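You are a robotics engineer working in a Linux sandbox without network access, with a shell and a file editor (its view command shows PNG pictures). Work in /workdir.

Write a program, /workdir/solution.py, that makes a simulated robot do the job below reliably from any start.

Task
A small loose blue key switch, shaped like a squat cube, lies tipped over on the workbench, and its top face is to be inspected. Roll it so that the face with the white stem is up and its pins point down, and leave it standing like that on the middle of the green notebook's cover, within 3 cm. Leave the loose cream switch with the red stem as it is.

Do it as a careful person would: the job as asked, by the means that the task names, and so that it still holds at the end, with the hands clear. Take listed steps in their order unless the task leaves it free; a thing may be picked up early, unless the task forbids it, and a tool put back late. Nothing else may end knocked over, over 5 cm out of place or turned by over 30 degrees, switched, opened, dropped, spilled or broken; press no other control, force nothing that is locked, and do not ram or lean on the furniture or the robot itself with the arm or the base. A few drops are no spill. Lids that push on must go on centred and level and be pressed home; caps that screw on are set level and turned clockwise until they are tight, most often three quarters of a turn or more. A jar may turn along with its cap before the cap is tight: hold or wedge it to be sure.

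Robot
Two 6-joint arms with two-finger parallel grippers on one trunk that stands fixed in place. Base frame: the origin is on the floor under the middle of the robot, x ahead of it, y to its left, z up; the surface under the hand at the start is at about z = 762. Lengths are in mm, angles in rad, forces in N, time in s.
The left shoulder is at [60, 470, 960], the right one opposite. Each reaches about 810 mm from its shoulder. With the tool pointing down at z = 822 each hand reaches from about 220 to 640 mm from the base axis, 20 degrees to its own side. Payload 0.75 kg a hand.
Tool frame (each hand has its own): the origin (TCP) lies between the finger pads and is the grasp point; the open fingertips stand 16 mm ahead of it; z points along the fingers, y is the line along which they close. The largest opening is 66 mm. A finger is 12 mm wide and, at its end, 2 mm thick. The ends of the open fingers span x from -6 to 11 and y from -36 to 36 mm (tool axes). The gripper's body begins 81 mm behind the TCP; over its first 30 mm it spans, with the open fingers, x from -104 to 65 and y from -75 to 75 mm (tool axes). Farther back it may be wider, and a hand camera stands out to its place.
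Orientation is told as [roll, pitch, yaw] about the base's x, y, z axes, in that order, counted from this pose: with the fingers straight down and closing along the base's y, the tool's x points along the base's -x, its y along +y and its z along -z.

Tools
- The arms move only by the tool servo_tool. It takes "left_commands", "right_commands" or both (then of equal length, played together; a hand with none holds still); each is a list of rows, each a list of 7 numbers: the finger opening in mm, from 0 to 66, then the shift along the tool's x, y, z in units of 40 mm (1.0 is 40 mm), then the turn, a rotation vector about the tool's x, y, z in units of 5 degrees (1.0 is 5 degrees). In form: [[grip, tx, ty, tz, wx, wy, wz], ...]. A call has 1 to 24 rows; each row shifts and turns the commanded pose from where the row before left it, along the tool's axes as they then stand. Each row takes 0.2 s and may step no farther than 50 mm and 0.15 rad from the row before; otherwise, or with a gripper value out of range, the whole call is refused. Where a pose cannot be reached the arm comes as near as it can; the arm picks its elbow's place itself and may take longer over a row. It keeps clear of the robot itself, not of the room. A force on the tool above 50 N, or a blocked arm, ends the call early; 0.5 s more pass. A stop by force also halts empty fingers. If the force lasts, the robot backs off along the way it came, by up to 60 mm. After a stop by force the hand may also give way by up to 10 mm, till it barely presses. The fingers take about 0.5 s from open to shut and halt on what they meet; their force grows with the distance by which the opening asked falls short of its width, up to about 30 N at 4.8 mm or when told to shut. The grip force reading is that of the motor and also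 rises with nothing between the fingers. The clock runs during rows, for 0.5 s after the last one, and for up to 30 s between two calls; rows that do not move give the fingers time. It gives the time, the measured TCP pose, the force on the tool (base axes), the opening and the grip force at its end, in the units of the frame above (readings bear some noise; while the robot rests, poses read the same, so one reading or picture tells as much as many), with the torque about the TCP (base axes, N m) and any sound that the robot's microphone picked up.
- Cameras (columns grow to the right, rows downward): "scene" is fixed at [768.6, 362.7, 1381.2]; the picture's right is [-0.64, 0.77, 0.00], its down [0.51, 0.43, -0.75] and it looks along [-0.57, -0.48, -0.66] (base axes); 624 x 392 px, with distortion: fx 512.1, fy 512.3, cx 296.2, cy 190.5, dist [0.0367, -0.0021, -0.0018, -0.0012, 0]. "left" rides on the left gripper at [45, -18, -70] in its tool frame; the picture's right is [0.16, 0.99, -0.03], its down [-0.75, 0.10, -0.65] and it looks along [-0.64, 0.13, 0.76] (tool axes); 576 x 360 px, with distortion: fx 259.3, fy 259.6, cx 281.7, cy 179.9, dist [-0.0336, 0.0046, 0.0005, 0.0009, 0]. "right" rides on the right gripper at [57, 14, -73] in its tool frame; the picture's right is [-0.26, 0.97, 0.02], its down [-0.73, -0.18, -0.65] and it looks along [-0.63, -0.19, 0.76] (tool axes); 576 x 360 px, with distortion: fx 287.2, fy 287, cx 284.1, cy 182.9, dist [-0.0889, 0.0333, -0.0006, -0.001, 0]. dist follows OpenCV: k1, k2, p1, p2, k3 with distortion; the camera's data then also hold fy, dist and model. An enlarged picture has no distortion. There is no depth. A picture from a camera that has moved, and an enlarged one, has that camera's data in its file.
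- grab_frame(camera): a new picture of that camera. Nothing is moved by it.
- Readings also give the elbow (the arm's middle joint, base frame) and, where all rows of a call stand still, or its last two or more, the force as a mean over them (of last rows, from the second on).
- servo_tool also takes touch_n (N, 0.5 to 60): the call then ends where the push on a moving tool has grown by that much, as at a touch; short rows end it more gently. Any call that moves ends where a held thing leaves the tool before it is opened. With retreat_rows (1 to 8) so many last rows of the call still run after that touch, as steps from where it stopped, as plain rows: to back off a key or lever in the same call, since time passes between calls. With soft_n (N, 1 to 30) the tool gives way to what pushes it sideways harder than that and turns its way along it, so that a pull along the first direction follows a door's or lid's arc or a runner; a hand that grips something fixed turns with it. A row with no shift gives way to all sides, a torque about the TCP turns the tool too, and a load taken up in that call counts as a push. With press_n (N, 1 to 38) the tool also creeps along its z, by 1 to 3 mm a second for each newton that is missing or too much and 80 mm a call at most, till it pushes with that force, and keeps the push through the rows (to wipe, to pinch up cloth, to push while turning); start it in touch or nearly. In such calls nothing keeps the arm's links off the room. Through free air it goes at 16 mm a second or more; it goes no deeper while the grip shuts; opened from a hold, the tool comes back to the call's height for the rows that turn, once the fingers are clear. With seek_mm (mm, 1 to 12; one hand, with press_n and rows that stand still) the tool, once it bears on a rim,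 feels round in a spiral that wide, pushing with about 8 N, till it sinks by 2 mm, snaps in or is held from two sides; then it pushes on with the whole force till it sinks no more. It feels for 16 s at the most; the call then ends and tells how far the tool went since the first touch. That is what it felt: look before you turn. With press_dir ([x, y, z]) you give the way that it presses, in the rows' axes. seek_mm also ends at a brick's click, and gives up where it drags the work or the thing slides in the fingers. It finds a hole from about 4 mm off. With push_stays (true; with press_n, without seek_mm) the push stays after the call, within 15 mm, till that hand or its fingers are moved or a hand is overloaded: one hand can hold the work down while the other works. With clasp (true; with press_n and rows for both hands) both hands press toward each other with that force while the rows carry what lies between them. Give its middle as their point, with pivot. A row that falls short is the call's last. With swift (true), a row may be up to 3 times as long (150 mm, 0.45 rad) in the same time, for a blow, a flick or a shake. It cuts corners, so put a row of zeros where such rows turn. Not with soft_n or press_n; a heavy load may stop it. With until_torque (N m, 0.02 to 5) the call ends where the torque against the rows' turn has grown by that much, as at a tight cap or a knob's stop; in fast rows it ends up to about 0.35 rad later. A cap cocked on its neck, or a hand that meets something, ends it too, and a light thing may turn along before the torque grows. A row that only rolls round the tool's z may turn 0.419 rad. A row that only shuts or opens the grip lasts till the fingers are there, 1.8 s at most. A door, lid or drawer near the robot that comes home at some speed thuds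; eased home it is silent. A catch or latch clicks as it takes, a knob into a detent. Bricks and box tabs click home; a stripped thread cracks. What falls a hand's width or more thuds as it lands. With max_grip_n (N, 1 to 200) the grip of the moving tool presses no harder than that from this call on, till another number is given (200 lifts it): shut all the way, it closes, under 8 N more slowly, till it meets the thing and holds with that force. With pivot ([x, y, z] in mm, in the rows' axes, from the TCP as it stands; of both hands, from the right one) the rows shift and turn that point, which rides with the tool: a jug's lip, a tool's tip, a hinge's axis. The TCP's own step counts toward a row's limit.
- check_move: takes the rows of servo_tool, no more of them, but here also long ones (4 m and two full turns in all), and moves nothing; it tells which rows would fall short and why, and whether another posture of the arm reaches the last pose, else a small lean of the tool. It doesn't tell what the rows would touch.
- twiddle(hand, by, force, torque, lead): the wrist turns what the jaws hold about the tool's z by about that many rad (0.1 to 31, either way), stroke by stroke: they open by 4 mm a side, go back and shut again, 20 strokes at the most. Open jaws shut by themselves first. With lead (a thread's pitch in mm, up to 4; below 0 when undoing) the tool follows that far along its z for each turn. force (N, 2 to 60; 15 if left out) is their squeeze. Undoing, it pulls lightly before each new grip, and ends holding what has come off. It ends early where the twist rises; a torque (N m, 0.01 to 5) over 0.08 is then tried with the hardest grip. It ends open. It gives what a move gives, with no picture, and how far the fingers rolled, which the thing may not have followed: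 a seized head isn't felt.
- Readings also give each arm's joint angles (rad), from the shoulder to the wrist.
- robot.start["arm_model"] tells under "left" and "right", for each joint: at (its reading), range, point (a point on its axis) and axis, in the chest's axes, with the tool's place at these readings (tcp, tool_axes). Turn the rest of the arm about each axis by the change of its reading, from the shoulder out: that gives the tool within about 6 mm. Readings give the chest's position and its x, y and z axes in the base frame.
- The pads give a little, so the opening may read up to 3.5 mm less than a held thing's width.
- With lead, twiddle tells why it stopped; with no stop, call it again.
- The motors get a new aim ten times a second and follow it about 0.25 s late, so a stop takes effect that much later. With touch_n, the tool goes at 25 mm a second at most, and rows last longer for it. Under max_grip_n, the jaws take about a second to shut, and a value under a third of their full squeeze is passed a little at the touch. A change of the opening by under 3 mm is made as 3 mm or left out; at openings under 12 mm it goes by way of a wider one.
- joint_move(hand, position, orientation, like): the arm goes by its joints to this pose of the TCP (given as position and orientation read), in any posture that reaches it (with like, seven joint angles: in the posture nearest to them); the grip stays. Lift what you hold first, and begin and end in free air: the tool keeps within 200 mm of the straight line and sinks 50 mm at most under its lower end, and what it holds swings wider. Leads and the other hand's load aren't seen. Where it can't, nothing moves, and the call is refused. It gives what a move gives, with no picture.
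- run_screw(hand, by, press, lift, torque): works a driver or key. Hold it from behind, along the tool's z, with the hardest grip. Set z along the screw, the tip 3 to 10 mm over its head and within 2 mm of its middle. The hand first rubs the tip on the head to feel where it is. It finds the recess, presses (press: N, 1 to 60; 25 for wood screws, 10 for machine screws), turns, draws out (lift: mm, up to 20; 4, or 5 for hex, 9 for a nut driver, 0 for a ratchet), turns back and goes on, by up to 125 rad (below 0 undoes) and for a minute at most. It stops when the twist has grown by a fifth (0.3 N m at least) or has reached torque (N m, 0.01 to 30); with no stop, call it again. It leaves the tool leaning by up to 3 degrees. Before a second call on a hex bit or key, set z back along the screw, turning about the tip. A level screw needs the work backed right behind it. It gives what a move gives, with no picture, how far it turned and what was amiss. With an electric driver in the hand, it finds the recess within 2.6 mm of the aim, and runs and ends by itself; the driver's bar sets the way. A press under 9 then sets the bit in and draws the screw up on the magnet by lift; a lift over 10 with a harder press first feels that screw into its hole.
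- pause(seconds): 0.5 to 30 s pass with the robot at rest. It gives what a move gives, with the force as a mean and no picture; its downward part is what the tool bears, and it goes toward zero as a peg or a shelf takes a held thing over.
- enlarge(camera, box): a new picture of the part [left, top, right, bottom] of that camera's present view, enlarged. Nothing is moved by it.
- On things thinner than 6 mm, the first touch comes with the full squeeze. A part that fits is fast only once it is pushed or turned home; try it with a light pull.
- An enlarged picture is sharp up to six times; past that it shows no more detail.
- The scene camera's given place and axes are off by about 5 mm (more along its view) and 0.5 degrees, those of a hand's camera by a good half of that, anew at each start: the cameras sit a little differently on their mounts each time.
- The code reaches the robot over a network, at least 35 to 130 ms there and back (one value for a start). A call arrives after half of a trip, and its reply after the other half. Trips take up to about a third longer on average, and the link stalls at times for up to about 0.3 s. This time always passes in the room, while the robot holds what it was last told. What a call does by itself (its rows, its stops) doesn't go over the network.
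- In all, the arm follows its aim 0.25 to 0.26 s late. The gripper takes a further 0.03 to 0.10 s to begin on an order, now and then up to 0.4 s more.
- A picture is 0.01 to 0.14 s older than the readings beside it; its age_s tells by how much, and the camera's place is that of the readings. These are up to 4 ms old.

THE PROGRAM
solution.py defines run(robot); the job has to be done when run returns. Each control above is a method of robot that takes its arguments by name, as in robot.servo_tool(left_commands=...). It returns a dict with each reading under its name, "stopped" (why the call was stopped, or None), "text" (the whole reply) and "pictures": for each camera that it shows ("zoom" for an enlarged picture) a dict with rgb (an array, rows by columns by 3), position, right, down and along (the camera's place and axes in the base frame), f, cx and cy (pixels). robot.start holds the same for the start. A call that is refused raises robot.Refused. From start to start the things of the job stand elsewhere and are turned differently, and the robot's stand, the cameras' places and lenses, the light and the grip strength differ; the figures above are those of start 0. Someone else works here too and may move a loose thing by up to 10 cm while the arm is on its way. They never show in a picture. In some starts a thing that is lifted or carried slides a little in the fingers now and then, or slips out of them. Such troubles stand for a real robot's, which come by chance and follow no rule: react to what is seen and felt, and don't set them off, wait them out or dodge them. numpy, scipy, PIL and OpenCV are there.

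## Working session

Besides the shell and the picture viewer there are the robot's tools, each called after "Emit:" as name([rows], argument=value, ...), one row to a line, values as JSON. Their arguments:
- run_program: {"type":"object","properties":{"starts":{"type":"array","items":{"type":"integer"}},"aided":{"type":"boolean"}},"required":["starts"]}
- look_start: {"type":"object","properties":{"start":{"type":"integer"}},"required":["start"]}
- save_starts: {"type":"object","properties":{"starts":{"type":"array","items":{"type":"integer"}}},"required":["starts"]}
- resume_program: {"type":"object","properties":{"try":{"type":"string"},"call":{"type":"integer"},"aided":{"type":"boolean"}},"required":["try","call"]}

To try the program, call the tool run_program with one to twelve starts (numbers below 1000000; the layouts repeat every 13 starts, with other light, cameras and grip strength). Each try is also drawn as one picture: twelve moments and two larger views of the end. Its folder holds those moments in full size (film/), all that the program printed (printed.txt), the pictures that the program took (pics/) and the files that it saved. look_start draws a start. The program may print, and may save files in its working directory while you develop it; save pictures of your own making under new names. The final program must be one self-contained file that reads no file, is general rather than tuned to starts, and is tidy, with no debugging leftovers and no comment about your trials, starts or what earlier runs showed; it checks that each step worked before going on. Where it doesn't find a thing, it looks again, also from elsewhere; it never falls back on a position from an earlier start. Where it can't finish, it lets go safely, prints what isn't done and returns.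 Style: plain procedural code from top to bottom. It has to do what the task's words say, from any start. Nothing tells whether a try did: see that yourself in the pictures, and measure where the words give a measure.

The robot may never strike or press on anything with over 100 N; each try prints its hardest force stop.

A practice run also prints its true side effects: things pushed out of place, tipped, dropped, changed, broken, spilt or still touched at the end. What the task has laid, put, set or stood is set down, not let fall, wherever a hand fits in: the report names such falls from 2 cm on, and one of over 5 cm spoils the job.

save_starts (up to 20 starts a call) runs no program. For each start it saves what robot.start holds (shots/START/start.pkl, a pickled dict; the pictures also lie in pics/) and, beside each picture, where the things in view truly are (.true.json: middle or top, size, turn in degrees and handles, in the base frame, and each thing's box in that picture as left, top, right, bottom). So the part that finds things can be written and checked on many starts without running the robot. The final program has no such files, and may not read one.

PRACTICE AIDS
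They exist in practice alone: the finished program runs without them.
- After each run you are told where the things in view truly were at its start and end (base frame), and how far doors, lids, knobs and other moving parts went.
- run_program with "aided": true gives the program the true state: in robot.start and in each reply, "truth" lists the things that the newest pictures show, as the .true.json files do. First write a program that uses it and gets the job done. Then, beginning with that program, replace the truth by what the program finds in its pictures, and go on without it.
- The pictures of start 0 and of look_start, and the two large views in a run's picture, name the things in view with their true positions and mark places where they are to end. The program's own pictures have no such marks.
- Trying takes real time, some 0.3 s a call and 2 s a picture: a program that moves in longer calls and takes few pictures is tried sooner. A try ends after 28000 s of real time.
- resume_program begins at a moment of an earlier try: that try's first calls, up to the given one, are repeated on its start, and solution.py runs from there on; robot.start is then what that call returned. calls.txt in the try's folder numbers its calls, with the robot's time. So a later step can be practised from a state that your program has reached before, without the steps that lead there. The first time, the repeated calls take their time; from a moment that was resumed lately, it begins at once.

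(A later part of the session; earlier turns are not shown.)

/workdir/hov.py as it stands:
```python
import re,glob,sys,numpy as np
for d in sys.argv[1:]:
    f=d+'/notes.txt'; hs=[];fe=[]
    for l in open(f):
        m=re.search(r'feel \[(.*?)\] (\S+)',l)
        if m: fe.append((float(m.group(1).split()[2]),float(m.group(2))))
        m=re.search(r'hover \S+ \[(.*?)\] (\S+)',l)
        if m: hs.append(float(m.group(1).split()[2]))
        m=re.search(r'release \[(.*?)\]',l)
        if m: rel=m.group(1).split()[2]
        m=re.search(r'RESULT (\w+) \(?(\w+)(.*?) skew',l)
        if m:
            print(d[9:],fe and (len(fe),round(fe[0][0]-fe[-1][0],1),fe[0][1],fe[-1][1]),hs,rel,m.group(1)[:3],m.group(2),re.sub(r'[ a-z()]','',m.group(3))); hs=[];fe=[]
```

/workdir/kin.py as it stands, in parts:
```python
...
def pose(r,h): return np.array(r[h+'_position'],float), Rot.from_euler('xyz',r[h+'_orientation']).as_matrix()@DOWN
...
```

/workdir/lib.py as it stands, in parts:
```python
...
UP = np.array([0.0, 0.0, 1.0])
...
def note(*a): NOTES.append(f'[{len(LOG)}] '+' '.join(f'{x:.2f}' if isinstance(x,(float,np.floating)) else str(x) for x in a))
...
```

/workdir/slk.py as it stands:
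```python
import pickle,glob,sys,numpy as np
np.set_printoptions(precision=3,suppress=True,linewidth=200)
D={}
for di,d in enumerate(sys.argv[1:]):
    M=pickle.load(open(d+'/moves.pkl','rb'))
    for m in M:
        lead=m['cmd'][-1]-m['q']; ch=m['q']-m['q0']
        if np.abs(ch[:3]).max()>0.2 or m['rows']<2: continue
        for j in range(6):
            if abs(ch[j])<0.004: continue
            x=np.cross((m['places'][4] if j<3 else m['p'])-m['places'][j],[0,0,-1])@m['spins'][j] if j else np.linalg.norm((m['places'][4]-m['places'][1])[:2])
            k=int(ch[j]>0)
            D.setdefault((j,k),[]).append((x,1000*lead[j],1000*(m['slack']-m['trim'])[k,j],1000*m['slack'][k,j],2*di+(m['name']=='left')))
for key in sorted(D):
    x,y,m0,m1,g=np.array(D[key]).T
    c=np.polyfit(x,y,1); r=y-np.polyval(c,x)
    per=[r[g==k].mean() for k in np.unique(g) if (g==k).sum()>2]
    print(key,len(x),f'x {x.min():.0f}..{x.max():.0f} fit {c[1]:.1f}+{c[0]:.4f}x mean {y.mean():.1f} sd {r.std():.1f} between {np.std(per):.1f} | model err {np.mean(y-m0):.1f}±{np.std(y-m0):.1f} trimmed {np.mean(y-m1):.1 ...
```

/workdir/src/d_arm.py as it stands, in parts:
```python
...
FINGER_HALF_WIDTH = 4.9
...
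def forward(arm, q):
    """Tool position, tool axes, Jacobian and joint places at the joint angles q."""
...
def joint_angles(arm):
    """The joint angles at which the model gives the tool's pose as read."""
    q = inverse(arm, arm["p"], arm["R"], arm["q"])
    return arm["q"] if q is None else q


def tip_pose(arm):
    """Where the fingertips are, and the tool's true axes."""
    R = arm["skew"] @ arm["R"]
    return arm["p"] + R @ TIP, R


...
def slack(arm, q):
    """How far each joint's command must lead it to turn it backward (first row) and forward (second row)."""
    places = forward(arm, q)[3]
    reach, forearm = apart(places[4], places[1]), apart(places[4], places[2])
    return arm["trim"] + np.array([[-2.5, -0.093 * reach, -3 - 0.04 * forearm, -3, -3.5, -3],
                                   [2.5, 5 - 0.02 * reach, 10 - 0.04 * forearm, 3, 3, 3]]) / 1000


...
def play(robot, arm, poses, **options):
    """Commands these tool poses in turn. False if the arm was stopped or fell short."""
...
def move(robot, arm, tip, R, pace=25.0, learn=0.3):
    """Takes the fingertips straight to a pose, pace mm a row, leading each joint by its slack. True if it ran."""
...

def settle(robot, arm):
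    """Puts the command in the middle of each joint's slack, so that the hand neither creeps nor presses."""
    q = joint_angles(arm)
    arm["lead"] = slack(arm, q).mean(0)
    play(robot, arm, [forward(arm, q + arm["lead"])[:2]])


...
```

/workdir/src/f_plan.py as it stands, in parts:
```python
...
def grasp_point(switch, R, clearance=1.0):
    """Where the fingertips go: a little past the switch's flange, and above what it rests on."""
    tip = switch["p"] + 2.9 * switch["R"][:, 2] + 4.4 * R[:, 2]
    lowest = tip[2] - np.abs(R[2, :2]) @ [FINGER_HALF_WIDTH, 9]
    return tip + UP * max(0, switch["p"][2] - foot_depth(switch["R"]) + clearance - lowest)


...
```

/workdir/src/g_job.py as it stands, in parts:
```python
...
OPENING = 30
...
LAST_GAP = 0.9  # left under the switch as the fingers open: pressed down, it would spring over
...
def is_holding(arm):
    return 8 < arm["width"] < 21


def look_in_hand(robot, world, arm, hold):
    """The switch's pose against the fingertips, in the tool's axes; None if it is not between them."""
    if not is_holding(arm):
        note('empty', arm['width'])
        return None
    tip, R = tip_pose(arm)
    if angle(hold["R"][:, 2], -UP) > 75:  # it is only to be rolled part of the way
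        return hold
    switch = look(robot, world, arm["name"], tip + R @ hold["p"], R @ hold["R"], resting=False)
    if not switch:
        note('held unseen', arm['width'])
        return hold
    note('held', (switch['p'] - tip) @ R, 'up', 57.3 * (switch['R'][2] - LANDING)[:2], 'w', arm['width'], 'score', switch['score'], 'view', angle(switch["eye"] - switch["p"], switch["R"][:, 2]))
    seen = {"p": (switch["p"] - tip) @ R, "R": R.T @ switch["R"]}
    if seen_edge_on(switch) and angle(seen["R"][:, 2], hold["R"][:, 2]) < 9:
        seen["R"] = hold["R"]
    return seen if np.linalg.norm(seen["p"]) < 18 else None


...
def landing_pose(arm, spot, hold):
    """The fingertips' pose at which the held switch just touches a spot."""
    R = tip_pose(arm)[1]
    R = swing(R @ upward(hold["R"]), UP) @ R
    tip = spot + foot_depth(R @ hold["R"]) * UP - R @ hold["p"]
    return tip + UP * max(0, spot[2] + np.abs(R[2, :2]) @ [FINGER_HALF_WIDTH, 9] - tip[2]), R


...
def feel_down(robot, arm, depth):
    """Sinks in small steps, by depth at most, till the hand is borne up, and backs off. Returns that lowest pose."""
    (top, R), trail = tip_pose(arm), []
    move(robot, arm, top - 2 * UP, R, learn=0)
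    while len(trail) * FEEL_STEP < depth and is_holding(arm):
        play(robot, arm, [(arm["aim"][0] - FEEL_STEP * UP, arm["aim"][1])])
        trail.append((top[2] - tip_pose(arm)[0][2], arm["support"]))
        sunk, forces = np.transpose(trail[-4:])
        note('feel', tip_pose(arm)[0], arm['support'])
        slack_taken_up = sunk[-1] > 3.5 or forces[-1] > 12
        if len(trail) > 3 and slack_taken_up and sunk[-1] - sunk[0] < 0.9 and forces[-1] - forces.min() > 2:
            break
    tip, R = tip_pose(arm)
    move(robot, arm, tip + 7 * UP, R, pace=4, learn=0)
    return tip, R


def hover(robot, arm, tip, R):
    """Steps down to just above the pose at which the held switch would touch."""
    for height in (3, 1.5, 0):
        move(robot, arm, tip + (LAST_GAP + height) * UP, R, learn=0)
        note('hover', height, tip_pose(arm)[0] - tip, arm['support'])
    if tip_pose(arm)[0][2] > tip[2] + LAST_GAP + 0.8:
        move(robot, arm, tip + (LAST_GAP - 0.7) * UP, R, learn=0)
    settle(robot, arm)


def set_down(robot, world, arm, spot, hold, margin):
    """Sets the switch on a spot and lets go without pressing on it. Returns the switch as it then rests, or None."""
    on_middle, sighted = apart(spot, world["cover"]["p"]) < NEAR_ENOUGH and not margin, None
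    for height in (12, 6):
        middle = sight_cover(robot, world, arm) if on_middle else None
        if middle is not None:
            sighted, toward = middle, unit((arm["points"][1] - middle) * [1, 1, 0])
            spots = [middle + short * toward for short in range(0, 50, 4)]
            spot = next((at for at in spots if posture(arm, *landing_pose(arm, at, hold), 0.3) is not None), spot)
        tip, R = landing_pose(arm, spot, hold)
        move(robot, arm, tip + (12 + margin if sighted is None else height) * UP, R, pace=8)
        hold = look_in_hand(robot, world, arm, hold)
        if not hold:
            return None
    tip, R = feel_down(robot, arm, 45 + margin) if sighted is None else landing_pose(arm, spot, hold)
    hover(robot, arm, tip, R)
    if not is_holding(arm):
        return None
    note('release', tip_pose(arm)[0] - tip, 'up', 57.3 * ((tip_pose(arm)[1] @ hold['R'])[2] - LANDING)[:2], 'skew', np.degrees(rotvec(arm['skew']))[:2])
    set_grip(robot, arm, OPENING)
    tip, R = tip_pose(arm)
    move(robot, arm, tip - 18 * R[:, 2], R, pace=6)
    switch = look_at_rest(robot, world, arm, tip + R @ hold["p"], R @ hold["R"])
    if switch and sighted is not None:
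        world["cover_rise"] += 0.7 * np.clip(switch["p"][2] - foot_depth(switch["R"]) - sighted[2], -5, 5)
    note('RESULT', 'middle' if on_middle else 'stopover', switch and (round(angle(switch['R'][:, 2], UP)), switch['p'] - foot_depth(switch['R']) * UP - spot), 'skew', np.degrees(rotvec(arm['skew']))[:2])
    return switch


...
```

Emit:
run_program(starts=[406,407,408,409], aided=true)

```text
start 406: the program ran to its end; ended at 65 s after 52 calls; force stops 0; side effects: none; picture: runs/023_start406/film.png
truly, at the start (base frame, mm): spare low key switch middle [385.0, 213.0, 757.0], turned -33.0 degrees; notebook middle [396.0, -26.0, 759.0], turned 62.0 degrees; key stem middle [421.0, 184.0, 768.0], slid to -0.0 (shut 0.0, open 4.0); spare key switch middle [421.0, 184.0, 760.0], turned -97.0 degrees; row four number twelve low key switch middle [639.0, 207.0, 768.0], turned 83.0 degrees; iron stand middle [697.0, 444.0, 779.0], turned -88.0 degrees; row four number eleven low key switch middle [637.0, 189.0, 768.0], turned 83.0 degrees; row three number eleven key switch middle [657.0, 205.0, 766.0], turned 83.0 degrees; row four number ten low key switch middle [635.0, 171.0, 768.0], turned 83.0 degrees; row four number one low key switch middle [616.0, 7.0, 768.0], turned 83.0 degrees; row three number ten key switch middle [655.0, 187.0, 766.0], turned 83.0 degrees; row four number two low key switch middle [618.0, 25.0, 768.0], turned 83.0 degrees; row wire middle [583.0, 103.0, 756.0], turned -88.0 degrees; row four number nine low key switch middle [633.0, 153.0, 768.0], turned 83.0 degrees; row three number nine key switch middle [653.0, 169.0, 766.0], turned 83.0 degrees; row four number three low key switch middle [620.0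, 44.0, 768.0], turned 83.0 degrees
truly, at the end (base frame, mm): spare low key switch middle [394.0, -21.0, 771.0], turned 29.0 degrees; notebook middle [396.0, -26.0, 759.0], turned 62.0 degrees; alcohol bottle cap middle [512.0, -434.0, 871.0], turned -125.0 degrees; alcohol bottle middle [512.0, -434.0, 814.0], turned -125.0 degrees; spare key switch middle [421.0, 184.0, 760.0], turned -97.0 degrees
truly, parts that move: key stem slides from 0 (shut) to 4 (open) mm: -0 at the start, -0 to -0 on the way, -0 at the end; key stem slides from 0 (shut) to 3 (open) mm: -0 at the start, -0 to -0 on the way, -0 at the end; row four number one key stem slides from 0 (shut) to 3 (open) mm: -0 at the start, -0 to -0 on the way, -0 at the end; row four number two key stem slides from 0 (shut) to 3 (open) mm: -0 at the start, -0 to -0 on the way, -0 at the end; row four number three key stem slides from 0 (shut) to 3 (open) mm: -0 at the start, -0 to -0 on the way, -0 at the end; row four number four key stem slides from 0 (shut) to 3 (open) mm: -0 at the start, -0 to -0 on the way, -0 at the end
The blue switch stands, stem up, on the middle of the notebook's cover.

start 407: the program ran to its end; ended at 193 s after 151 calls; force stops 0; side effects: none; picture: runs/023_start407/film.png
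truly, at the start (base frame, mm): spare low key switch middle [593.0, 115.0, 774.0], turned -112.0 degrees; notebook middle [509.0, -122.0, 776.0], turned 43.0 degrees; soldering iron cord middle [654.0, 638.0, 775.0]; alcohol bottle cap middle [579.0, -430.0, 888.0], turned -153.0 degrees; alcohol bottle middle [579.0, -430.0, 831.0], turned -153.0 degrees
truly, at the end (base frame, mm): spare low key switch middle [503.0, -123.0, 787.0], turned 119.0 degrees; notebook middle [503.0, -125.0, 776.0], turned 43.0 degrees; alcohol bottle cap middle [579.0, -430.0, 888.0], turned -153.0 degrees; alcohol bottle middle [579.0, -430.0, 831.0], turned -153.0 degrees; spare key switch middle [479.0, 246.0, 777.0], turned -109.0 degrees
truly, parts that move: key stem slides from 0 (shut) to 3 (open) mm: -0 at the start, -0 to -0 on the way, -0 at the end; row four number one key stem slides from 0 (shut) to 3 (open) mm: -0 at the start, -0 to -0 on the way, -0 at the end; row four number two key stem slides from 0 (shut) to 3 (open) mm: -0 at the start, -0 to -0 on the way, -0 at the end; row four number three key stem slides from 0 (shut) to 3 (open) mm: -0 at the start, -0 to -0 on the way, -0 at the end
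The blue switch stands, stem up, on the middle of the notebook's cover.

start 408: the program ran to its end; ended at 60 s after 47 calls; force stops 0; side effects: none; picture: runs/023_start408/film.png
truly, at the start (base frame, mm): spare low key switch middle [284.0, -11.0, 771.0], turned -34.0 degrees; notebook middle [327.0, -249.0, 773.0], turned -1.0 degrees; key stem middle [416.0, 142.0, 782.0], slid to -0.0 (shut 0.0, open 4.0); spare key switch middle [416.0, 142.0, 774.0], turned -74.0 degrees; row four number one low key switch middle [552.0, 11.0, 782.0], turned 42.0 degrees; row four number two low key switch middle [566.0, 23.0, 782.0], turned 42.0 degrees; row three number one key switch middle [571.0, 4.0, 780.0], turned 42.0 degrees; alcohol bottle cap middle [392.0, -616.0, 885.0], turned -129.0 degrees; row two number one key switch middle [580.0, -13.0, 780.0], turned 42.0 degrees; row four number three low key switch middle [580.0, 36.0, 782.0], turned 42.0 degrees; row one number one key switch middle [589.0, -30.0, 780.0], turned 42.0 degrees; row three number two key switch middle [592.0, 22.0, 780.0], turned 42.0 degrees; row two number two key switch middle [597.0, 2.0, 780.0], turned 42.0 degrees; row four number four low key switch middle [593.0, 48.0, 782.0], turned 42.0 degrees; row one number two key switch middle [603.0, -17.0, 780.0], turned 42.0 degrees; row three number three key switch middle [605.0, 34.0, 780.0], turned 42.0 degrees
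truly, at the end (base frame, mm): spare low key switch middle [331.0, -247.0, 785.0], turned -32.0 degrees; notebook middle [327.0, -249.0, 773.0], turned -1.0 degrees; alcohol bottle cap middle [392.0, -616.0, 885.0], turned -129.0 degrees; alcohol bottle middle [392.0, -616.0, 828.0], turned -129.0 degrees; key stem middle [331.0, -248.0, 791.0], slid to -0.0 (shut 0.0, open 3.0); black test lead middle [551.0, -461.0, 774.0]; red test lead middle [555.0, -604.0, 774.0]; key stem middle [416.0, 142.0, 782.0], slid to -0.0 (shut 0.0, open 4.0); spare key switch middle [416.0, 142.0, 774.0], turned -74.0 degrees; test lead plug middle [668.0, -518.0, 808.0], turned -96.0 degrees; test lead plug middle [665.0, -548.0, 808.0], turned -96.0 degrees; soldering iron cord middle [662.0, 498.0, 772.0]; diode tray middle [621.0, -303.0, 773.0], turned -89.0 degrees
truly, parts that move: key stem slides from 0 (shut) to 4 (open) mm: -0 at the start, -0 to -0 on the way, -0 at the end; multimeter dial turns from 0 (shut) to 120 (open) degrees: 0 at the start, 0 to 0 on the way, 0 at the end; key stem slides from 0 (shut) to 3 (open) mm: -0 at the start, -0 to -0 on the way, -0 at the end
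The blue switch stands, stem up, on the middle of the notebook's cover.

start 409: the program ran to its end; ended at 68 s after 55 calls; force stops 0; side effects: none; picture: runs/023_start409/film.png
truly, at the start (base frame, mm): spare low key switch middle [457.0, -152.0, 764.0], turned 70.0 degrees; notebook middle [401.0, -441.0, 765.0], turned -32.0 degrees; soldering iron cord middle [698.0, 520.0, 764.0]; alcohol bottle cap middle [424.0, -686.0, 877.0], turned -162.0 degrees; key stem middle [460.0, -153.0, 769.0], slid to -0.0 (shut 0.0, open 3.0); alcohol bottle middle [424.0, -686.0, 820.0], turned -162.0 degrees; iron stand middle [734.0, 404.0, 784.0], turned -91.0 degrees; black test lead middle [675.0, -438.0, 766.0]; red test lead middle [647.0, -559.0, 766.0]; diode tray middle [717.0, -288.0, 766.0], turned -89.0 degrees; spare key switch middle [466.0, 147.0, 766.0], turned -141.0 degrees
truly, at the end (base frame, mm): spare low key switch middle [403.0, -441.0, 777.0], turned 72.0 degrees; notebook middle [401.0, -441.0, 765.0], turned -32.0 degrees; key stem middle [403.0, -441.0, 783.0], slid to -0.0 (shut 0.0, open 3.0); spare key switch middle [466.0, 147.0, 766.0], turned -141.0 degrees
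truly, parts that move: key stem slides from 0 (shut) to 3 (open) mm: -0 at the start, -0 to -0 on the way, -0 at the end; multimeter dial turns from 0 (shut) to 120 (open) degrees: 0 at the start, 0 to 0 on the way, 0 at the end
The blue switch stands, stem up, on the middle of the notebook's cover.
```

```bash
cd /workdir && export OMP_NUM_THREADS=1 && python3 hov.py runs/023*; grep -h INJECT runs/023*/notes.txt; grep -v "feel\|hover\|short\|take [136]" runs/023_start407/notes.txt | cut -c1-150; python3 - <<'E'
import pickle
LOG,F,st=pickle.load(open('/workdir/runs/023_start407/log.pkl','rb')); seq=[]
for i,(n,k,o) in enumerate(LOG):
    for t in o.get('truth') or []:
        if t['name']=='notebook' and (not seq or seq[-1][1]!=t['centre']): seq.append((i+1,t['centre']))
print(seq)
E
```

```text
start406 [] [5.6, 4.4, 3.2] 1.7 mid 3 ,[-0.7,0.6,0.3]
start407 (6, 3.5, 4.1, 5.5) [6.5, 3.3, 1.5] 1.6 sto 27 ,[0.8,1.,5.2]
start407 [] [0.2, 2.2, 3.2] -0.6 mid 27 ,[-3.5,-4.3,-0.1]
start407 [] [3.8, 3.2, 1.6] 0.8 mid 3 ,[-2.7,0.2,0.6]
start408 [] [4.4, 2.2, 0.4] 0.8 mid 3 ,[0.2,2.2,-0.7]
start409 [] [3.7, 1.6, 0.9] 0.9 mid 3 ,[-2.6,1.3,-0.5]
[7] INJECT moved [-53.6   6.8   0. ] [-21.3  67.2   0. ]
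[6] INJECT moved [-71.7 -37.8   0. ] [-17.1 -60.1   0. ]
[6] INJECT moved [ -2.6 -36.2   0. ] [-42.3 -80.4   0. ]
[7] INJECT moved [-7.2 26.2  0. ] [-28.8  25.8   0. ]
[1] anchored [327.2 715.4 987.8] 66.00
[3] anchored [ 321.1 -149.3 1049.1] 66.00
[6] survey scene [579.2 120.1 767. ] tilt 25.49 score 0.54 cover [ 498. -121.  775.] 0.98 3.00
[6] INJECT moved [-71.7 -37.8   0. ] [-17.1 -60.1   0. ]
[6] plan left cost 66.17 pitch/lean [-12.    0.6] to [-100.9  181.1  -13. ]
[14] survey scene [579.2 120.  767. ] tilt 25.63 score 0.54 cover [ 498.2 -121.3  775. ] 0.98 3.00
[14] plan left cost 139.92 pitch/lean [18.  -0.9] to [-118.2  121.3  -13. ]
[19] plan left cost 143.98 pitch/lean [24. -0.] to [-118.2  141.3  -13. ]
[19] near [594.4 120.3 771.2] tilt 27.00 yaw -113.16 score 0.89 skew [-2.3 -2.7  0. ]
[21] plan left cost 144.66 pitch/lean [24.  0.] to [-118.2  141.3  -13. ]
[21] near [594.9 119.6 771.7] tilt 27.00 yaw -113.05 score 0.83 skew [-2.3 -2.7 -0. ]
[21] align [11.9  4.5 -3. ] bench 766.62 cover [ 514.4 -119.9  779.6]
[30] take 0 miss [ 0.2 -0.5 -0.5] skew [-3. -2.] p [594.8 119.8 771.1]
[32] held [ 0.3  0.4 -1.6] up [-2.3 21.2] w 14.50 score 0.79 view 31.01
[34] held [ 0.3  0.5 -1.6] up [-2.4 21.3] w 14.50 score 0.76 view 31.16
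[35] cover (array([-0.1,  0.2,  0. ]), 0.98, 2.0)
[35] carry [396.3   1.4 766.6] pitch/lean [1.9 2.3]
[37] held [ 0.4  0.4 -1.8] up [0.4 0.1] w 14.50 score 0.79 view 31.11
[38] cover (array([-0.4,  0.3,  0. ]), 0.98, 2.0)
[40] held [ 0.4  0.4 -1.7] up [-0.9  0.3] w 14.50 score 0.82 view 31.39
[42] held [ 0.4  0.4 -1.7] up [ 0.1 -0.3] w 14.50 score 0.81 view 31.31
[54] release [-0.7  1.6  1.6] up [ 0.1 -0.3] skew [-3. -2.]
[57] RESULT stopover (27, array([0.8, 1. , 5.2])) skew [-1.7 -2.6]
[62] survey scene [392.    0.4 771.7] tilt 26.10 score 0.54 cover [ 514.3 -119.7  779.6] 0.98 2.00
[62] plan right cost 7.80 pitch/lean [-12.    0.6] to [0. 0. 0.]
[66] plan right cost 8.40 pitch/lean [-12.  -0.] to [0. 0. 0.]
[66] near [392.7   0.  774.8] tilt 27.00 yaw -35.14 score 0.90 skew [0.8 0.1 0. ]
[68] plan right cost 8.36 pitch/lean [-12.  -0.] to [0. 0. 0.]
[68] near [392.7   0.3 775.1] tilt 27.00 yaw -35.28 score 0.90 skew [1.1 0.1 0. ]
[68] align [-0.8  1.1  1.2] bench 770.09 cover [ 514.8 -119.4  783.1]
[77] take 0 miss [3.3 1.1 1.9] skew [ 1.2 -0.6] p [393.   -0.3 774.9]
[80] take 0 miss [1.7 2.3 1.9] skew [ 0.8 -0.7] p [392.7  -0.3 774.7]
[83] take 0 miss [ 0.2 -0.3 -1.1] skew [ 0.8 -0.1] p [392.7  -0.5 774.7]
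[85] held [-0.7 -0.5 -1.9] up [-3.1 19.2] w 14.50 score 0.76 view 18.69
[87] held [-0.6 -0.4 -2.1] up [-4.6 21.2] w 14.50 score 0.70 view 17.54
[88] cover (array([ 0. , -0.6,  0. ]), 0.98, 2.0)
[88] carry [ 514.8 -119.4  783.1] pitch/lean [10.3 -4.6]
[90] held [-0.3 -0.3 -2.5] up [ 0.9 -1.7] w 14.50 score 0.81 view 18.82
[91] cover (array([ 2.2, -2.6,  0. ]), 0.79, 1.0)
[92] trace [-3.8  3.4 -1.2] [ 0.3 -0.2] sd [1.2 0.8 1.  0.9 1.2 0.3] 82.06
[94] held [-0.4 -0.4 -2.5] up [-0.2  0.4] w 14.50 score 0.82 view 18.54
[95] trace [-0.4 -0.2 -0.2] [-0.2  0.1] sd [1.3 0.8 0.9 0.8 1.1 0.3] 78.65
[97] held [-0.4 -0.4 -2.4] up [0.1 0.1] w 14.50 score 0.83 view 18.26
[102] release [-0.4  0.2 -0.6] up [ 0.2 -0.1] skew [ 0.8 -0.3]
[105] RESULT middle (27, array([-3.5, -4.3, -0.1])) skew [0.2 0.1]
[110] survey scene [ 510.3 -120.1  788.1] tilt 24.89 score 0.64 cover [ 509.3 -122.7  783.1] 0.96 1.00
[110] plan right cost 16.31 pitch/lean [12.  1.] to [0. 0. 0.]
[114] plan right cost 14.02 pitch/lean [12. -0.] to [0. 0. 0.]
[114] near [ 506.7 -121.9  785.3] tilt 27.00 yaw 28.56 score 0.90 skew [1.4 0.2 0. ]
[116] plan right cost 13.54 pitch/lean [12.  0.] to [0. 0. 0.]
[116] near [ 507.4 -122.5  786.4] tilt 27.00 yaw 28.36 score 0.90 skew [1.3 0.3 0. ]
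[116] align [-1.9 -3.  -0.1] bench 768.39 cover [ 506.4 -125.   781.4]
[125] take 0 miss [-0.2 -0.2 -1. ] skew [1.2 0.4] p [ 507.7 -123.3  786.6]
[127] held [ 0.4 -0.4 -2. ] up [-2.5 22.3] w 14.50 score 0.71 view 46.37
[129] held [ 0.3 -0.6 -1.8] up [-3.9 22.2] w 14.50 score 0.69 view 46.23
[130] cover (array([ 2.6, -1. ,  0. ]), 0.56, 1.0)
[130] carry [ 506.4 -125.   781.4] pitch/lean [-11.2   3.2]
[132] held [ 0.1 -0.5 -1.8] up [ 1.2 -1.2] w 14.50 score 0.80 view 45.22
[133] cover (array([ 2.6, -2. ,  0. ]), 0.72, 1.0)
[134] trace [-0.3  4.5 -0.3] [-0.9 -0.1] sd [0.5 1.2 0.2 0.5 0.4 0.4] 102.20
[136] held [ 0.1 -0.5 -1.7] up [-0.2  0. ] w 14.50 score 0.81 view 45.21
[137] trace [-0.2 -0.1  0.3] [-0. -0.] sd [0.5 1.2 0.2 0.5 0.4 0.4] 100.42
[139] held [ 0.  -0.5 -1.7] up [ 0.1 -0.2] w 14.50 score 0.82 view 45.39
[143] release [-0.6  0.1  0.8] up [ 0.5 -0.1] skew [0.3 0.3]
[146] RESULT middle (3, array([-2.7,  0.2,  0.6])) skew [0.3 1.3]
[151] survey scene [ 501.7 -122.3  786.5] tilt 3.89 score 0.63 cover [ 506.  -125.   781.4] 0.96 2.00
real 224
[(1, [509.0, -122.0, 776.0]), (103, [503.0, -124.0, 776.0]), (126, [503.0, -125.0, 776.0])]
```

```bash
cd /workdir && export OMP_NUM_THREADS=1 && cat > mv.py <<'E'
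import pickle,sys,numpy as np
np.set_printoptions(precision=0,suppress=True,linewidth=200,formatter={'float':lambda v:f'{v:4.0f}'})
d,lo,hi=sys.argv[1],int(sys.argv[2]),int(sys.argv[3])
for m in pickle.load(open(d+'/moves.pkl','rb')):
    if lo<=m['n']<=hi:
        print(m['n'],m['rows'],f"z {m['p'][2]:.1f}",'dq',1000*(m['q']-m['q0']),'lead',1000*(m['cmd'][-1]-m['q']),'slack',1000*m['slack'][:,[1,2,4]].T.ravel())
E
python3 mv.py runs/023_start407 93 103;  python3 mv.py runs/023_start407 41 54; python3 slk.py runs/023* | cut -c1-140
```

```text
93 4 z 812.1 dq [  -1   26  -25   36   13  -13] lead [  -3  -10  -11    1   -1   -1] slack [ -55   -8  -16    3   -5    5]
96 3 z 804.1 dq [  -0    7   15  -10  -25   10] lead [  -2  -14    7   -0   -4   -1] slack [ -55   -8  -14    3   -5    3]
98 3 z 800.1 dq [   3    1   12   -1   -1    1] lead [   3  -14   -6   -0    7    3] slack [ -55  -10  -14    4   -5    3]
99 3 z 802.1 dq [  -0    1  -10    1    6   -0] lead [   3   -9  -16   -1    2    4] slack [ -55  -10  -14    4   -5    3]
100 3 z 803.1 dq [   2    2   -7   -5   -7    6] lead [   2   -9  -11    1   -6   -2] slack [ -55  -10  -14    4   -5    3]
101 3 z 799.2 dq [  -0   -1   15    0  -11    0] lead [  -4   -8   -4    5    4   -6] slack [ -55  -10  -14    4   -5    3]
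102 1 z 799.3 dq [  -0   -1    1   -0   -0    0] lead [   1  -31   -6   -0   -0   -0] slack [ -55  -10  -14    4   -5    3]
103 1 z 799.6 dq [  -0    3   -7   -2    3   -0] lead [   1  -35    0    2   -4    0] slack [ -55  -10  -14    4   -5    3]
41 3 z 799.1 dq [  -7  -17   18    2  -22   -6] lead [   1  -47  -11   -3    1   -0] slack [ -54   -8  -14   -2   -5    0]
43 3 z 798.3 dq [   1   -1    4   -2  -10   -0] lead [  -0   -4   -7   -0    3    0] slack [ -51   -8  -14   -5   -3    0]
44 1 z 795.8 dq [  -0    2    5   -0   -5    2] lead [  -0   -4  -12    0    5   -2] slack [ -51   -8  -14   -5   -3    0]
45 1 z 795.3 dq [   0   -1    5   -0   -4   -2] lead [  -0   -1  -15    0    6   -0] slack [ -51   -8  -14   -5   -3    0]
46 1 z 793.1 dq [  -1    7   -7    1    5   -1] lead [   0   -7   -8   -1   -2    1] slack [ -51   -8  -14   -5   -3    0]
47 1 z 792.9 dq [   0   -3    7    0   -9    0] lead [   0   -2  -14   -1    5    0] slack [ -51   -8  -14   -5   -3    0]
48 1 z 792.5 dq [   0    1   -1    0   -0    0] lead [  -0   -1  -12   -1    3    0] slack [ -51   -8  -14   -5   -3    0]
49 1 z 792.3 dq [  -0    1   -2   -0    1   -0] lead [   0   -1  -10   -1   -0    1] slack [ -51   -8  -14   -5   -3    0]
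50 4 z 802.2 dq [  -0  -20    6   -1    3    1] lead [   0  -41  -25    0   12   -2] slack [ -51   -8  -14   -5   -3    0]
51 3 z 798.8 dq [   0   -0   12   -1   -9   -1] lead [   0    7  -35    2   15   -3] slack [ -51   -8  -14   -5   -3    0]
52 3 z 795.6 dq [   1    7   -3    5    5   -0] lead [  -0    3  -31   -1    7   -3] slack [ -51   -8  -14   -5   -3    0]
53 3 z 793.8 dq [  -2    7   -8   -1    3   -1] lead [   1   -3  -21   -3    0   -2] slack [ -51   -8  -14   -5   -3    0]
54 1 z 793.9 dq [  -0   -0    0   -0    2   -0] lead [   1  -29   -9    1   -4   -0] slack [ -51   -8  -14   -5   -3    0]
(0, 0) 16 x 312..582 fit -0.6+-0.0035x mean -2.3 sd 2.2 between 0.8 | model err 0.2±2.2 trimmed 0.5±2.5
(0, 1) 18 x 301..580 fit 7.0+-0.0087x mean 2.9 sd 1.7 between 0.6 | model err 0.4±2.0 trimmed -0.6±1.9
(1, 0) 26 x 301..582 fit -6.2+-0.0815x mean -46.7 sd 4.7 between 2.8 | model err -0.4±4.8 trimmed -0.2±4.1
(1, 1) 44 x 310..584 fit 5.5+-0.0246x mean -6.7 sd 3.9 between 2.4 | model err -1.8±4.0 trimmed -0.4±3.2
(2, 0) 37 x 208..299 fit -25.7+0.0529x mean -11.6 sd 6.1 between 2.7 | model err 2.1±6.6 trimmed 1.6±6.3
(2, 1) 34 x 182..294 fit 13.5+-0.0464x mean 1.1 sd 9.7 between 6.4 | model err 1.8±9.7 trimmed -1.7±8.0
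(3, 0) 23 x -37..34 fit -1.1+-0.0172x mean -1.1 sd 3.9 between 1.3 | model err 1.9±3.9 trimmed 0.9±4.5
(3, 1) 25 x -37..34 fit 1.7+-0.0598x mean 1.8 sd 2.7 between 1.4 | model err -1.2±2.9 trimmed -1.8±3.4
(4, 0) 44 x -49..67 fit -3.0+-0.0307x mean -3.3 sd 5.7 between 2.4 | model err 0.2±5.8 trimmed 1.4±5.5
(4, 1) 30 x -46..67 fit 0.6+-0.0270x mean 0.2 sd 5.3 between 1.8 | model err -2.8±5.4 trimmed -1.3±5.4
(5, 0) 28 x -0..0 fit -1.9+-33.3496x mean -2.0 sd 4.1 between 1.5 | model err 1.0±4.3 trimmed 1.8±4.1
(5, 1) 25 x -0..0 fit 2.5+13.8163x mean 2.5 sd 4.2 between 1.9 | model err -0.5±4.3 trimmed -1.0±4.5
```

```bash
cd /workdir && export OMP_NUM_THREADS=1 && cp -r src tmp/src_023 && python3 - <<'E'
def sub(path,old,new):
    s=open(path).read(); assert s.count(old)==1,(path,old,s.count(old)); open(path,'w').write(s.replace(old,new))
d='src/d_arm.py'
sub(d,'def settle(robot, arm):','''def creep(robot, arm, z):
    """Eases the fingertips to height z by the shoulder alone, the joint that moves most finely. False if blocked."""
    q = joint_angles(arm)
    band, lever, way = slack(arm, q), -forward(arm, q)[2][2, 1], np.sign(tip_pose(arm)[0][2] - z)
    command, edge = q + band.mean(0), band[int(way > 0), 1]
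    command[1] = q[1] + edge - 0.005 * way
    for _ in range(20):
        remaining = way * (tip_pose(arm)[0][2] - z)
        note('creep', remaining * way, 1000 * way * (command[1] - joint_angles(arm)[1] - edge), arm['support'])
        if remaining < 0.35:
            return True
        if way * (command[1] - joint_angles(arm)[1] - edge) > 0.012:
            break
        command[1] += way * np.clip(0.5 * remaining, 0.6, 2.0) / lever
        if not play(robot, arm, [forward(arm, command)[:2]]):
            break
    return False


def settle(robot, arm):''')
g='src/g_job.py'
s=open(g).read()
a=s.index('def hover('); b=s.index('def set_down(')
s=s[:a]+s[b:]
open(g,'w').write(s)
sub(g,'''till the hand is borne up, and backs off. Returns that lowest pose."""''','''till the hand is borne up."""''')
sub(g,'''            break
    tip, R = tip_pose(arm)
    move(robot, arm, tip + 7 * UP, R, pace=4, learn=0)
    return tip, R
''','''            return
''')
sub(g,'''    tip, R = feel_down(robot, arm, 45 + margin) if sighted is None else landing_pose(arm, spot, hold)
    hover(robot, arm, tip, R)
    if not is_holding(arm):
        return None
''','''    tip = landing_pose(arm, spot, hold)[0]
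    if sighted is None:
        feel_down(robot, arm, 45 + margin)
    if sighted is None or not creep(robot, arm, tip[2] + LAST_GAP):
        tip = tip_pose(arm)[0]
        for gap in (LAST_GAP + 0.6, LAST_GAP + 0.2):
            creep(robot, arm, tip[2] + gap)
    if not is_holding(arm):
        return None
    settle(robot, arm)
''')
sub(g,'''    return tip + UP * max(0, spot[2] + np.abs(R[2, :2]) @ [FINGER_HALF_WIDTH, 9] - tip[2]), R''','''    return tip + UP * max(0, spot[2] + np.abs(R[2, :2]) @ [FINGER_HALF_WIDTH, OPENING / 2 + 2] - tip[2]), R''')
sub('src/f_plan.py','+ 4.4 * R[:, 2]','+ 4.0 * R[:, 2]')
h=open('hov.py').read()
h=h.replace("m=re.search(r'hover \\S+ \\[(.*?)\\] (\\S+)',l)","m=re.search(r'creep (\\S+) (\\S+)',l)").replace("hs.append(float(m.group(1).split()[2]))","hs.append(f'{float(m.group(1)):.1f}/{float(m.group(2)):.0f}')").replace(",hs,rel",",' '.join(hs),'=>',rel")
open('hov.py','w').write(h)
E
sh build.sh
```

```text
(no output)
```

Emit:
run_program(starts=[410,411,412,420,416,413])

```text
start 410: the program ran to its end; ended at 134 s after 122 calls; force stops 0; side effects: none; picture: runs/024_start410/film.png
truly, at the start (base frame, mm): spare low key switch middle [583.0, 110.0, 762.0], turned 95.0 degrees; notebook middle [437.0, -157.0, 763.0], turned 156.0 degrees; alcohol bottle cap middle [531.0, -419.0, 875.0], turned 176.0 degrees; alcohol bottle middle [531.0, -419.0, 818.0], turned 176.0 degrees; soldering iron cord middle [713.0, 616.0, 761.0]; socket block switch middle [741.0, 922.0, 809.0], turned to 13.0 degrees (shut -13.0, open 13.0); row four number one low key switch middle [698.0, 50.0, 772.0], turned 100.0 degrees; diode tray middle [751.0, -203.0, 764.0], turned -86.0 degrees; row four number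 two low key switch middle [695.0, 68.0, 772.0], turned 100.0 degrees; row four number three low key switch middle [692.0, 86.0, 772.0], turned 100.0 degrees; black test lead middle [713.0, -362.0, 764.0]; row three number one key switch middle [715.0, 62.0, 771.0], turned 100.0 degrees; row four number four low key switch middle [689.0, 104.0, 772.0], turned 100.0 degrees; spare key switch middle [487.0, 234.0, 764.0], turned -104.0 degrees
truly, at the end (base frame, mm): spare low key switch middle [430.0, -163.0, 775.0], turned 112.0 degrees; notebook middle [437.0, -158.0, 763.0], turned 156.0 degrees; alcohol bottle cap middle [531.0, -419.0, 875.0], turned 176.0 degrees; alcohol bottle middle [531.0, -419.0, 818.0], turned 176.0 degrees; spare key switch middle [487.0, 234.0, 764.0], turned -104.0 degrees; key stem middle [430.0, -163.0, 781.0], slid to -0.0 (shut 0.0, open 3.0)
truly, parts that move: socket block switch turns from -13 (shut) to 13 (open) degrees: 13 at the start, 13 to 13 on the way, 13 at the end; key stem slides from 0 (shut) to 3 (open) mm: -0 at the start, -0 to -0 on the way, -0 at the end
The blue switch stands, stem up, on the middle of the notebook's cover.

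start 411: the program ran to its end; ended at 130 s after 121 calls; force stops 0; side effects: none; picture: runs/024_start411/film.png
truly, at the start (base frame, mm): spare low key switch middle [482.0, 203.0, 768.0], turned 155.0 degrees; notebook middle [404.0, -90.0, 769.0], turned 104.0 degrees; key stem middle [373.0, 315.0, 778.0], slid to -0.0 (shut 0.0, open 4.0); spare key switch middle [373.0, 315.0, 770.0], turned -123.0 degrees; key stem middle [482.0, 203.0, 774.0], slid to -0.0 (shut 0.0, open 3.0); row four number eight low key switch middle [576.0, 269.0, 778.0], turned 104.0 degrees; row four number seven low key switch middle [581.0, 252.0, 778.0], turned 104.0 degrees; row four number nine low key switch middle [572.0, 287.0, 778.0], turned 104.0 degrees; row four number six low key switch middle [585.0, 234.0, 778.0], turned 104.0 degrees; row four number ten low key switch middle [568.0, 305.0, 778.0], turned 104.0 degrees; row four number five low key switch middle [590.0, 216.0, 778.0], turned 104.0 degrees; row four number eleven low key switch middle [563.0, 323.0, 778.0], turned 104.0 degrees; row four number four low key switch middle [594.0, 198.0, 778.0], turned 104.0 degrees; row four number twelve low key switch middle [559.0, 340.0, 778.0], turned 104.0 degrees; row four number three low key switch middle [598.0, 181.0, 778.0], turned 104.0 degrees; row three number seven key switch middle [594.0, 274.0, 776.0], turned 104.0 degrees
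truly, at the end (base frame, mm): spare low key switch middle [399.0, -91.0, 781.0], turned 155.0 degrees; notebook middle [404.0, -90.0, 769.0], turned 104.0 degrees; key stem middle [373.0, 315.0, 778.0], slid to -0.0 (shut 0.0, open 4.0); spare key switch middle [373.0, 315.0, 770.0], turned -123.0 degrees; alcohol bottle middle [536.0, -422.0, 824.0], turned 146.0 degrees; row four number twelve low key switch middle [559.0, 340.0, 778.0], turned 104.0 degrees; row four number eleven low key switch middle [563.0, 323.0, 778.0], turned 104.0 degrees; row three number eleven key switch middle [576.0, 345.0, 776.0], turned 104.0 degrees; row four number ten low key switch middle [568.0, 305.0, 778.0], turned 104.0 degrees; row three number ten key switch middle [581.0, 327.0, 776.0], turned 104.0 degrees; row two number eleven key switch middle [595.0, 345.0, 776.0], turned 104.0 degrees; row four number nine low key switch middle [572.0, 287.0, 778.0], turned 104.0 degrees; row three number nine key switch middle [585.0, 309.0, 776.0], turned 104.0 degrees; row two number ten key switch middle [601.0, 323.0, 776.0], turned 104.0 degrees; iron stand middle [611.0, 592.0, 789.0], turned -84.0 degrees; row four number eight low key switch middle [576.0, 269.0, 778.0], turned 104.0 degrees
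truly, parts that move: key stem slides from 0 (shut) to 4 (open) mm: -0 at the start, -0 to -0 on the way, -0 at the end; key stem slides from 0 (shut) to 3 (open) mm: -0 at the start, -0 to -0 on the way, -0 at the end
The blue switch stands, stem up, on the middle of the notebook's cover.

start 412: the program ran to its end; ended at 144 s after 118 calls; force stops 0; side effects: none; picture: runs/024_start412/film.png
truly, at the start (base frame, mm): spare low key switch middle [428.0, 115.0, 760.0], turned 177.0 degrees; notebook middle [351.0, -159.0, 761.0], turned -140.0 degrees; key stem middle [428.0, 116.0, 766.0], slid to -0.0 (shut 0.0, open 3.0); key stem middle [373.0, 252.0, 771.0], slid to -0.0 (shut 0.0, open 4.0); spare key switch middle [373.0, 252.0, 762.0], turned -113.0 degrees; alcohol bottle cap middle [466.0, -493.0, 873.0], turned -15.0 degrees; row four number one low key switch middle [563.0, 110.0, 770.0], turned 70.0 degrees; row four number two low key switch middle [569.0, 127.0, 770.0], turned 70.0 degrees; row four number three low key switch middle [575.0, 144.0, 770.0], turned 70.0 degrees; row four number four low key switch middle [581.0, 161.0, 770.0], turned 70.0 degrees; row three number one key switch middle [583.0, 112.0, 769.0], turned 70.0 degrees; row four number five low key switch middle [587.0, 179.0, 770.0], turned 70.0 degrees; row three number two key switch middle [592.0, 138.0, 769.0], turned 70.0 degrees; row three number three key switch middle [598.0, 155.0, 769.0], turned 70.0 degrees; row four number six low key switch middle [593.0, 196.0, 770.0], turned 70.0 degrees; row two number one key switch middle [599.0, 101.0, 769.0], turned 70.0 degrees
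truly, at the end (base frame, mm): spare low key switch middle [346.0, -162.0, 773.0], turned 27.0 degrees; notebook middle [351.0, -159.0, 761.0], turned -140.0 degrees; alcohol bottle cap middle [466.0, -493.0, 873.0], turned -15.0 degrees; alcohol bottle middle [466.0, -493.0, 816.0], turned -15.0 degrees; key stem middle [373.0, 252.0, 771.0], slid to -0.0 (shut 0.0, open 4.0); spare key switch middle [373.0, 252.0, 762.0], turned -113.0 degrees; key stem middle [346.0, -162.0, 779.0], slid to -0.0 (shut 0.0, open 3.0); red test lead middle [642.0, -495.0, 762.0]; iron stand middle [644.0, 537.0, 780.0], turned -87.0 degrees; soldering iron cord middle [602.0, 649.0, 760.0]; black test lead middle [632.0, -306.0, 762.0]; row four number eleven low key switch middle [624.0, 282.0, 770.0], turned 70.0 degrees; row four number ten low key switch middle [618.0, 265.0, 770.0], turned 70.0 degrees
truly, parts that move: key stem slides from 0 (shut) to 3 (open) mm: -0 at the start, -0 to -0 on the way, -0 at the end; key stem slides from 0 (shut) to 4 (open) mm: -0 at the start, -0 to -0 on the way, -0 at the end
The blue switch stands, stem up, on the middle of the notebook's cover.

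start 420: the program ran to its end; ended at 111 s after 100 calls; force stops 0; side effects: none; picture: runs/024_start420/film.png
truly, at the start (base frame, mm): spare low key switch middle [592.0, 115.0, 774.0], turned -112.0 degrees; notebook middle [509.0, -122.0, 776.0], turned 43.0 degrees; spare key switch middle [479.0, 246.0, 777.0], turned -109.0 degrees; key stem middle [590.0, 116.0, 780.0], slid to -0.0 (shut 0.0, open 3.0); row wire middle [635.0, 189.0, 773.0], turned -84.0 degrees; row four number twelve low key switch middle [642.0, 262.0, 785.0], turned 120.0 degrees; row four number eleven low key switch middle [651.0, 246.0, 785.0], turned 120.0 degrees; row four number ten low key switch middle [660.0, 230.0, 785.0], turned 120.0 degrees; row three number eleven key switch middle [658.0, 271.0, 783.0], turned 120.0 degrees; row four number nine low key switch middle [669.0, 214.0, 785.0], turned 120.0 degrees; row three number ten key switch middle [667.0, 255.0, 783.0], turned 120.0 degrees; row four number eight low key switch middle [678.0, 199.0, 785.0], turned 120.0 degrees; row three number nine key switch middle [676.0, 239.0, 783.0], turned 120.0 degrees; row three number eight key switch middle [685.0, 223.0, 783.0], turned 120.0 degrees; row four number seven low key switch middle [687.0, 183.0, 785.0], turned 120.0 degrees; row two number eleven key switch middle [676.0, 276.0, 783.0], turned 120.0 degrees
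truly, at the end (base frame, mm): spare low key switch middle [509.0, -121.0, 787.0], turned -141.0 degrees; notebook middle [508.0, -121.0, 776.0], turned 43.0 degrees; alcohol bottle cap middle [579.0, -430.0, 888.0], turned -153.0 degrees; alcohol bottle middle [579.0, -430.0, 831.0], turned -153.0 degrees; spare key switch middle [479.0, 246.0, 777.0], turned -109.0 degrees
truly, parts that move: key stem slides from 0 (shut) to 3 (open) mm: -0 at the start, -0 to -0 on the way, -0 at the end
The blue switch stands, stem up, on the middle of the notebook's cover.

start 416: the program ran to its end; ended at 120 s after 109 calls; force stops 0; side effects: none; picture: runs/024_start416/film.png
truly, at the start (base frame, mm): spare low key switch middle [437.0, 180.0, 767.0], turned -24.0 degrees; notebook middle [399.0, -94.0, 768.0], turned -7.0 degrees; row wire middle [520.0, 305.0, 765.0], turned -86.0 degrees; key stem middle [436.0, 177.0, 773.0], slid to -0.0 (shut 0.0, open 3.0); spare key switch middle [366.0, 364.0, 769.0], turned -96.0 degrees; row wire middle [529.0, 308.0, 765.0], turned -86.0 degrees; row wire middle [537.0, 329.0, 765.0], turned -86.0 degrees; row wire middle [545.0, 341.0, 765.0], turned -86.0 degrees; row four number ten low key switch middle [563.0, 351.0, 777.0], turned 116.0 degrees; row four number nine low key switch middle [571.0, 334.0, 777.0], turned 116.0 degrees; row four number eleven low key switch middle [554.0, 367.0, 777.0], turned 116.0 degrees; row four number eight low key switch middle [579.0, 318.0, 777.0], turned 116.0 degrees; row four number twelve low key switch middle [546.0, 383.0, 777.0], turned 116.0 degrees; row four number seven low key switch middle [587.0, 301.0, 777.0], turned 116.0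 degrees; row four number six low key switch middle [595.0, 285.0, 777.0], turned 116.0 degrees; row three number nine key switch middle [579.0, 359.0, 776.0], turned 116.0 degrees
truly, at the end (base frame, mm): spare low key switch middle [399.0, -98.0, 780.0], turned -39.0 degrees; notebook middle [399.0, -94.0, 768.0], turned -7.0 degrees; alcohol bottle cap middle [479.0, -492.0, 880.0], turned 26.0 degrees; spare key switch middle [366.0, 364.0, 769.0], turned -96.0 degrees; alcohol bottle middle [479.0, -492.0, 823.0], turned 26.0 degrees; row four number twelve low key switch middle [546.0, 383.0, 777.0], turned 116.0 degrees; row four number eleven low key switch middle [554.0, 367.0, 777.0], turned 116.0 degrees; row three number eleven key switch middle [563.0, 392.0, 776.0], turned 116.0 degrees; row wire middle [520.0, 305.0, 765.0], turned -86.0 degrees; row wire middle [537.0, 329.0, 765.0], turned -86.0 degrees; row wire middle [545.0, 341.0, 765.0], turned -86.0 degrees; row wire middle [529.0, 308.0, 765.0], turned -86.0 degrees; row three number ten key switch middle [571.0, 375.0, 776.0], turned 116.0 degrees; row four number ten low key switch middle [563.0, 351.0, 777.0], turned 116.0 degrees; row two number eleven key switch middle [581.0, 396.0, 776.0], turned 116.0 degrees; row three number nine key switch middle [579.0, 359.0, 776.0], turned 116.0 degrees
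truly, parts that move: key stem slides from 0 (shut) to 3 (open) mm: -0 at the start, -0 to -0 on the way, -0 at the end
The blue switch stands, stem up, on the middle of the notebook's cover.

start 413: the program ran to its end; ended at 59 s after 49 calls; force stops 0; side effects: none; picture: runs/024_start413/film.png
truly, at the start (base frame, mm): spare low key switch middle [275.0, -140.0, 758.0], turned 25.0 degrees; notebook middle [308.0, -380.0, 759.0], turned 173.0 degrees; key stem middle [277.0, -143.0, 763.0], slid to -0.0 (shut 0.0, open 3.0); alcohol bottle cap middle [319.0, -604.0, 871.0], turned -9.0 degrees; alcohol bottle middle [319.0, -604.0, 814.0], turned -9.0 degrees; black test lead middle [570.0, -398.0, 760.0]; spare key switch middle [393.0, 204.0, 760.0], turned -34.0 degrees; row four number one low key switch middle [559.0, 40.0, 768.0], turned 57.0 degrees; row four number two low key switch middle [569.0, 55.0, 768.0], turned 57.0 degrees; red test lead middle [569.0, -529.0, 760.0]; row three number one key switch middle [580.0, 38.0, 766.0], turned 57.0 degrees; row four number three low key switch middle [579.0, 71.0, 768.0], turned 57.0 degrees; row two number one key switch middle [593.0, 23.0, 766.0], turned 57.0 degrees; row three number two key switch middle [595.0, 61.0, 766.0], turned 57.0 degrees; row one number one key switch middle [605.0, 10.0, 766.0], turned 57.0 degrees; diode tray middle [611.0, -237.0, 760.0], turned -102.0 degrees
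truly, at the end (base frame, mm): spare low key switch middle [300.0, -377.0, 771.0], turned -64.0 degrees; notebook middle [308.0, -380.0, 759.0], turned 173.0 degrees; alcohol bottle cap middle [319.0, -604.0, 871.0], turned -9.0 degrees; alcohol bottle middle [319.0, -604.0, 814.0], turned -9.0 degrees; key stem middle [300.0, -377.0, 777.0], slid to -0.0 (shut 0.0, open 3.0); spare key switch middle [393.0, 204.0, 760.0], turned -34.0 degrees; red test lead middle [569.0, -529.0, 760.0]; black test lead middle [570.0, -398.0, 760.0]
truly, parts that move: key stem slides from 0 (shut) to 3 (open) mm: -0 at the start, -0 to -0 on the way, -0 at the end; multimeter dial turns from 0 (shut) to 120 (open) degrees: 0 at the start, 0 to 0 on the way, 0 at the end
The blue switch stands, stem up, on the middle of the notebook's cover.
```

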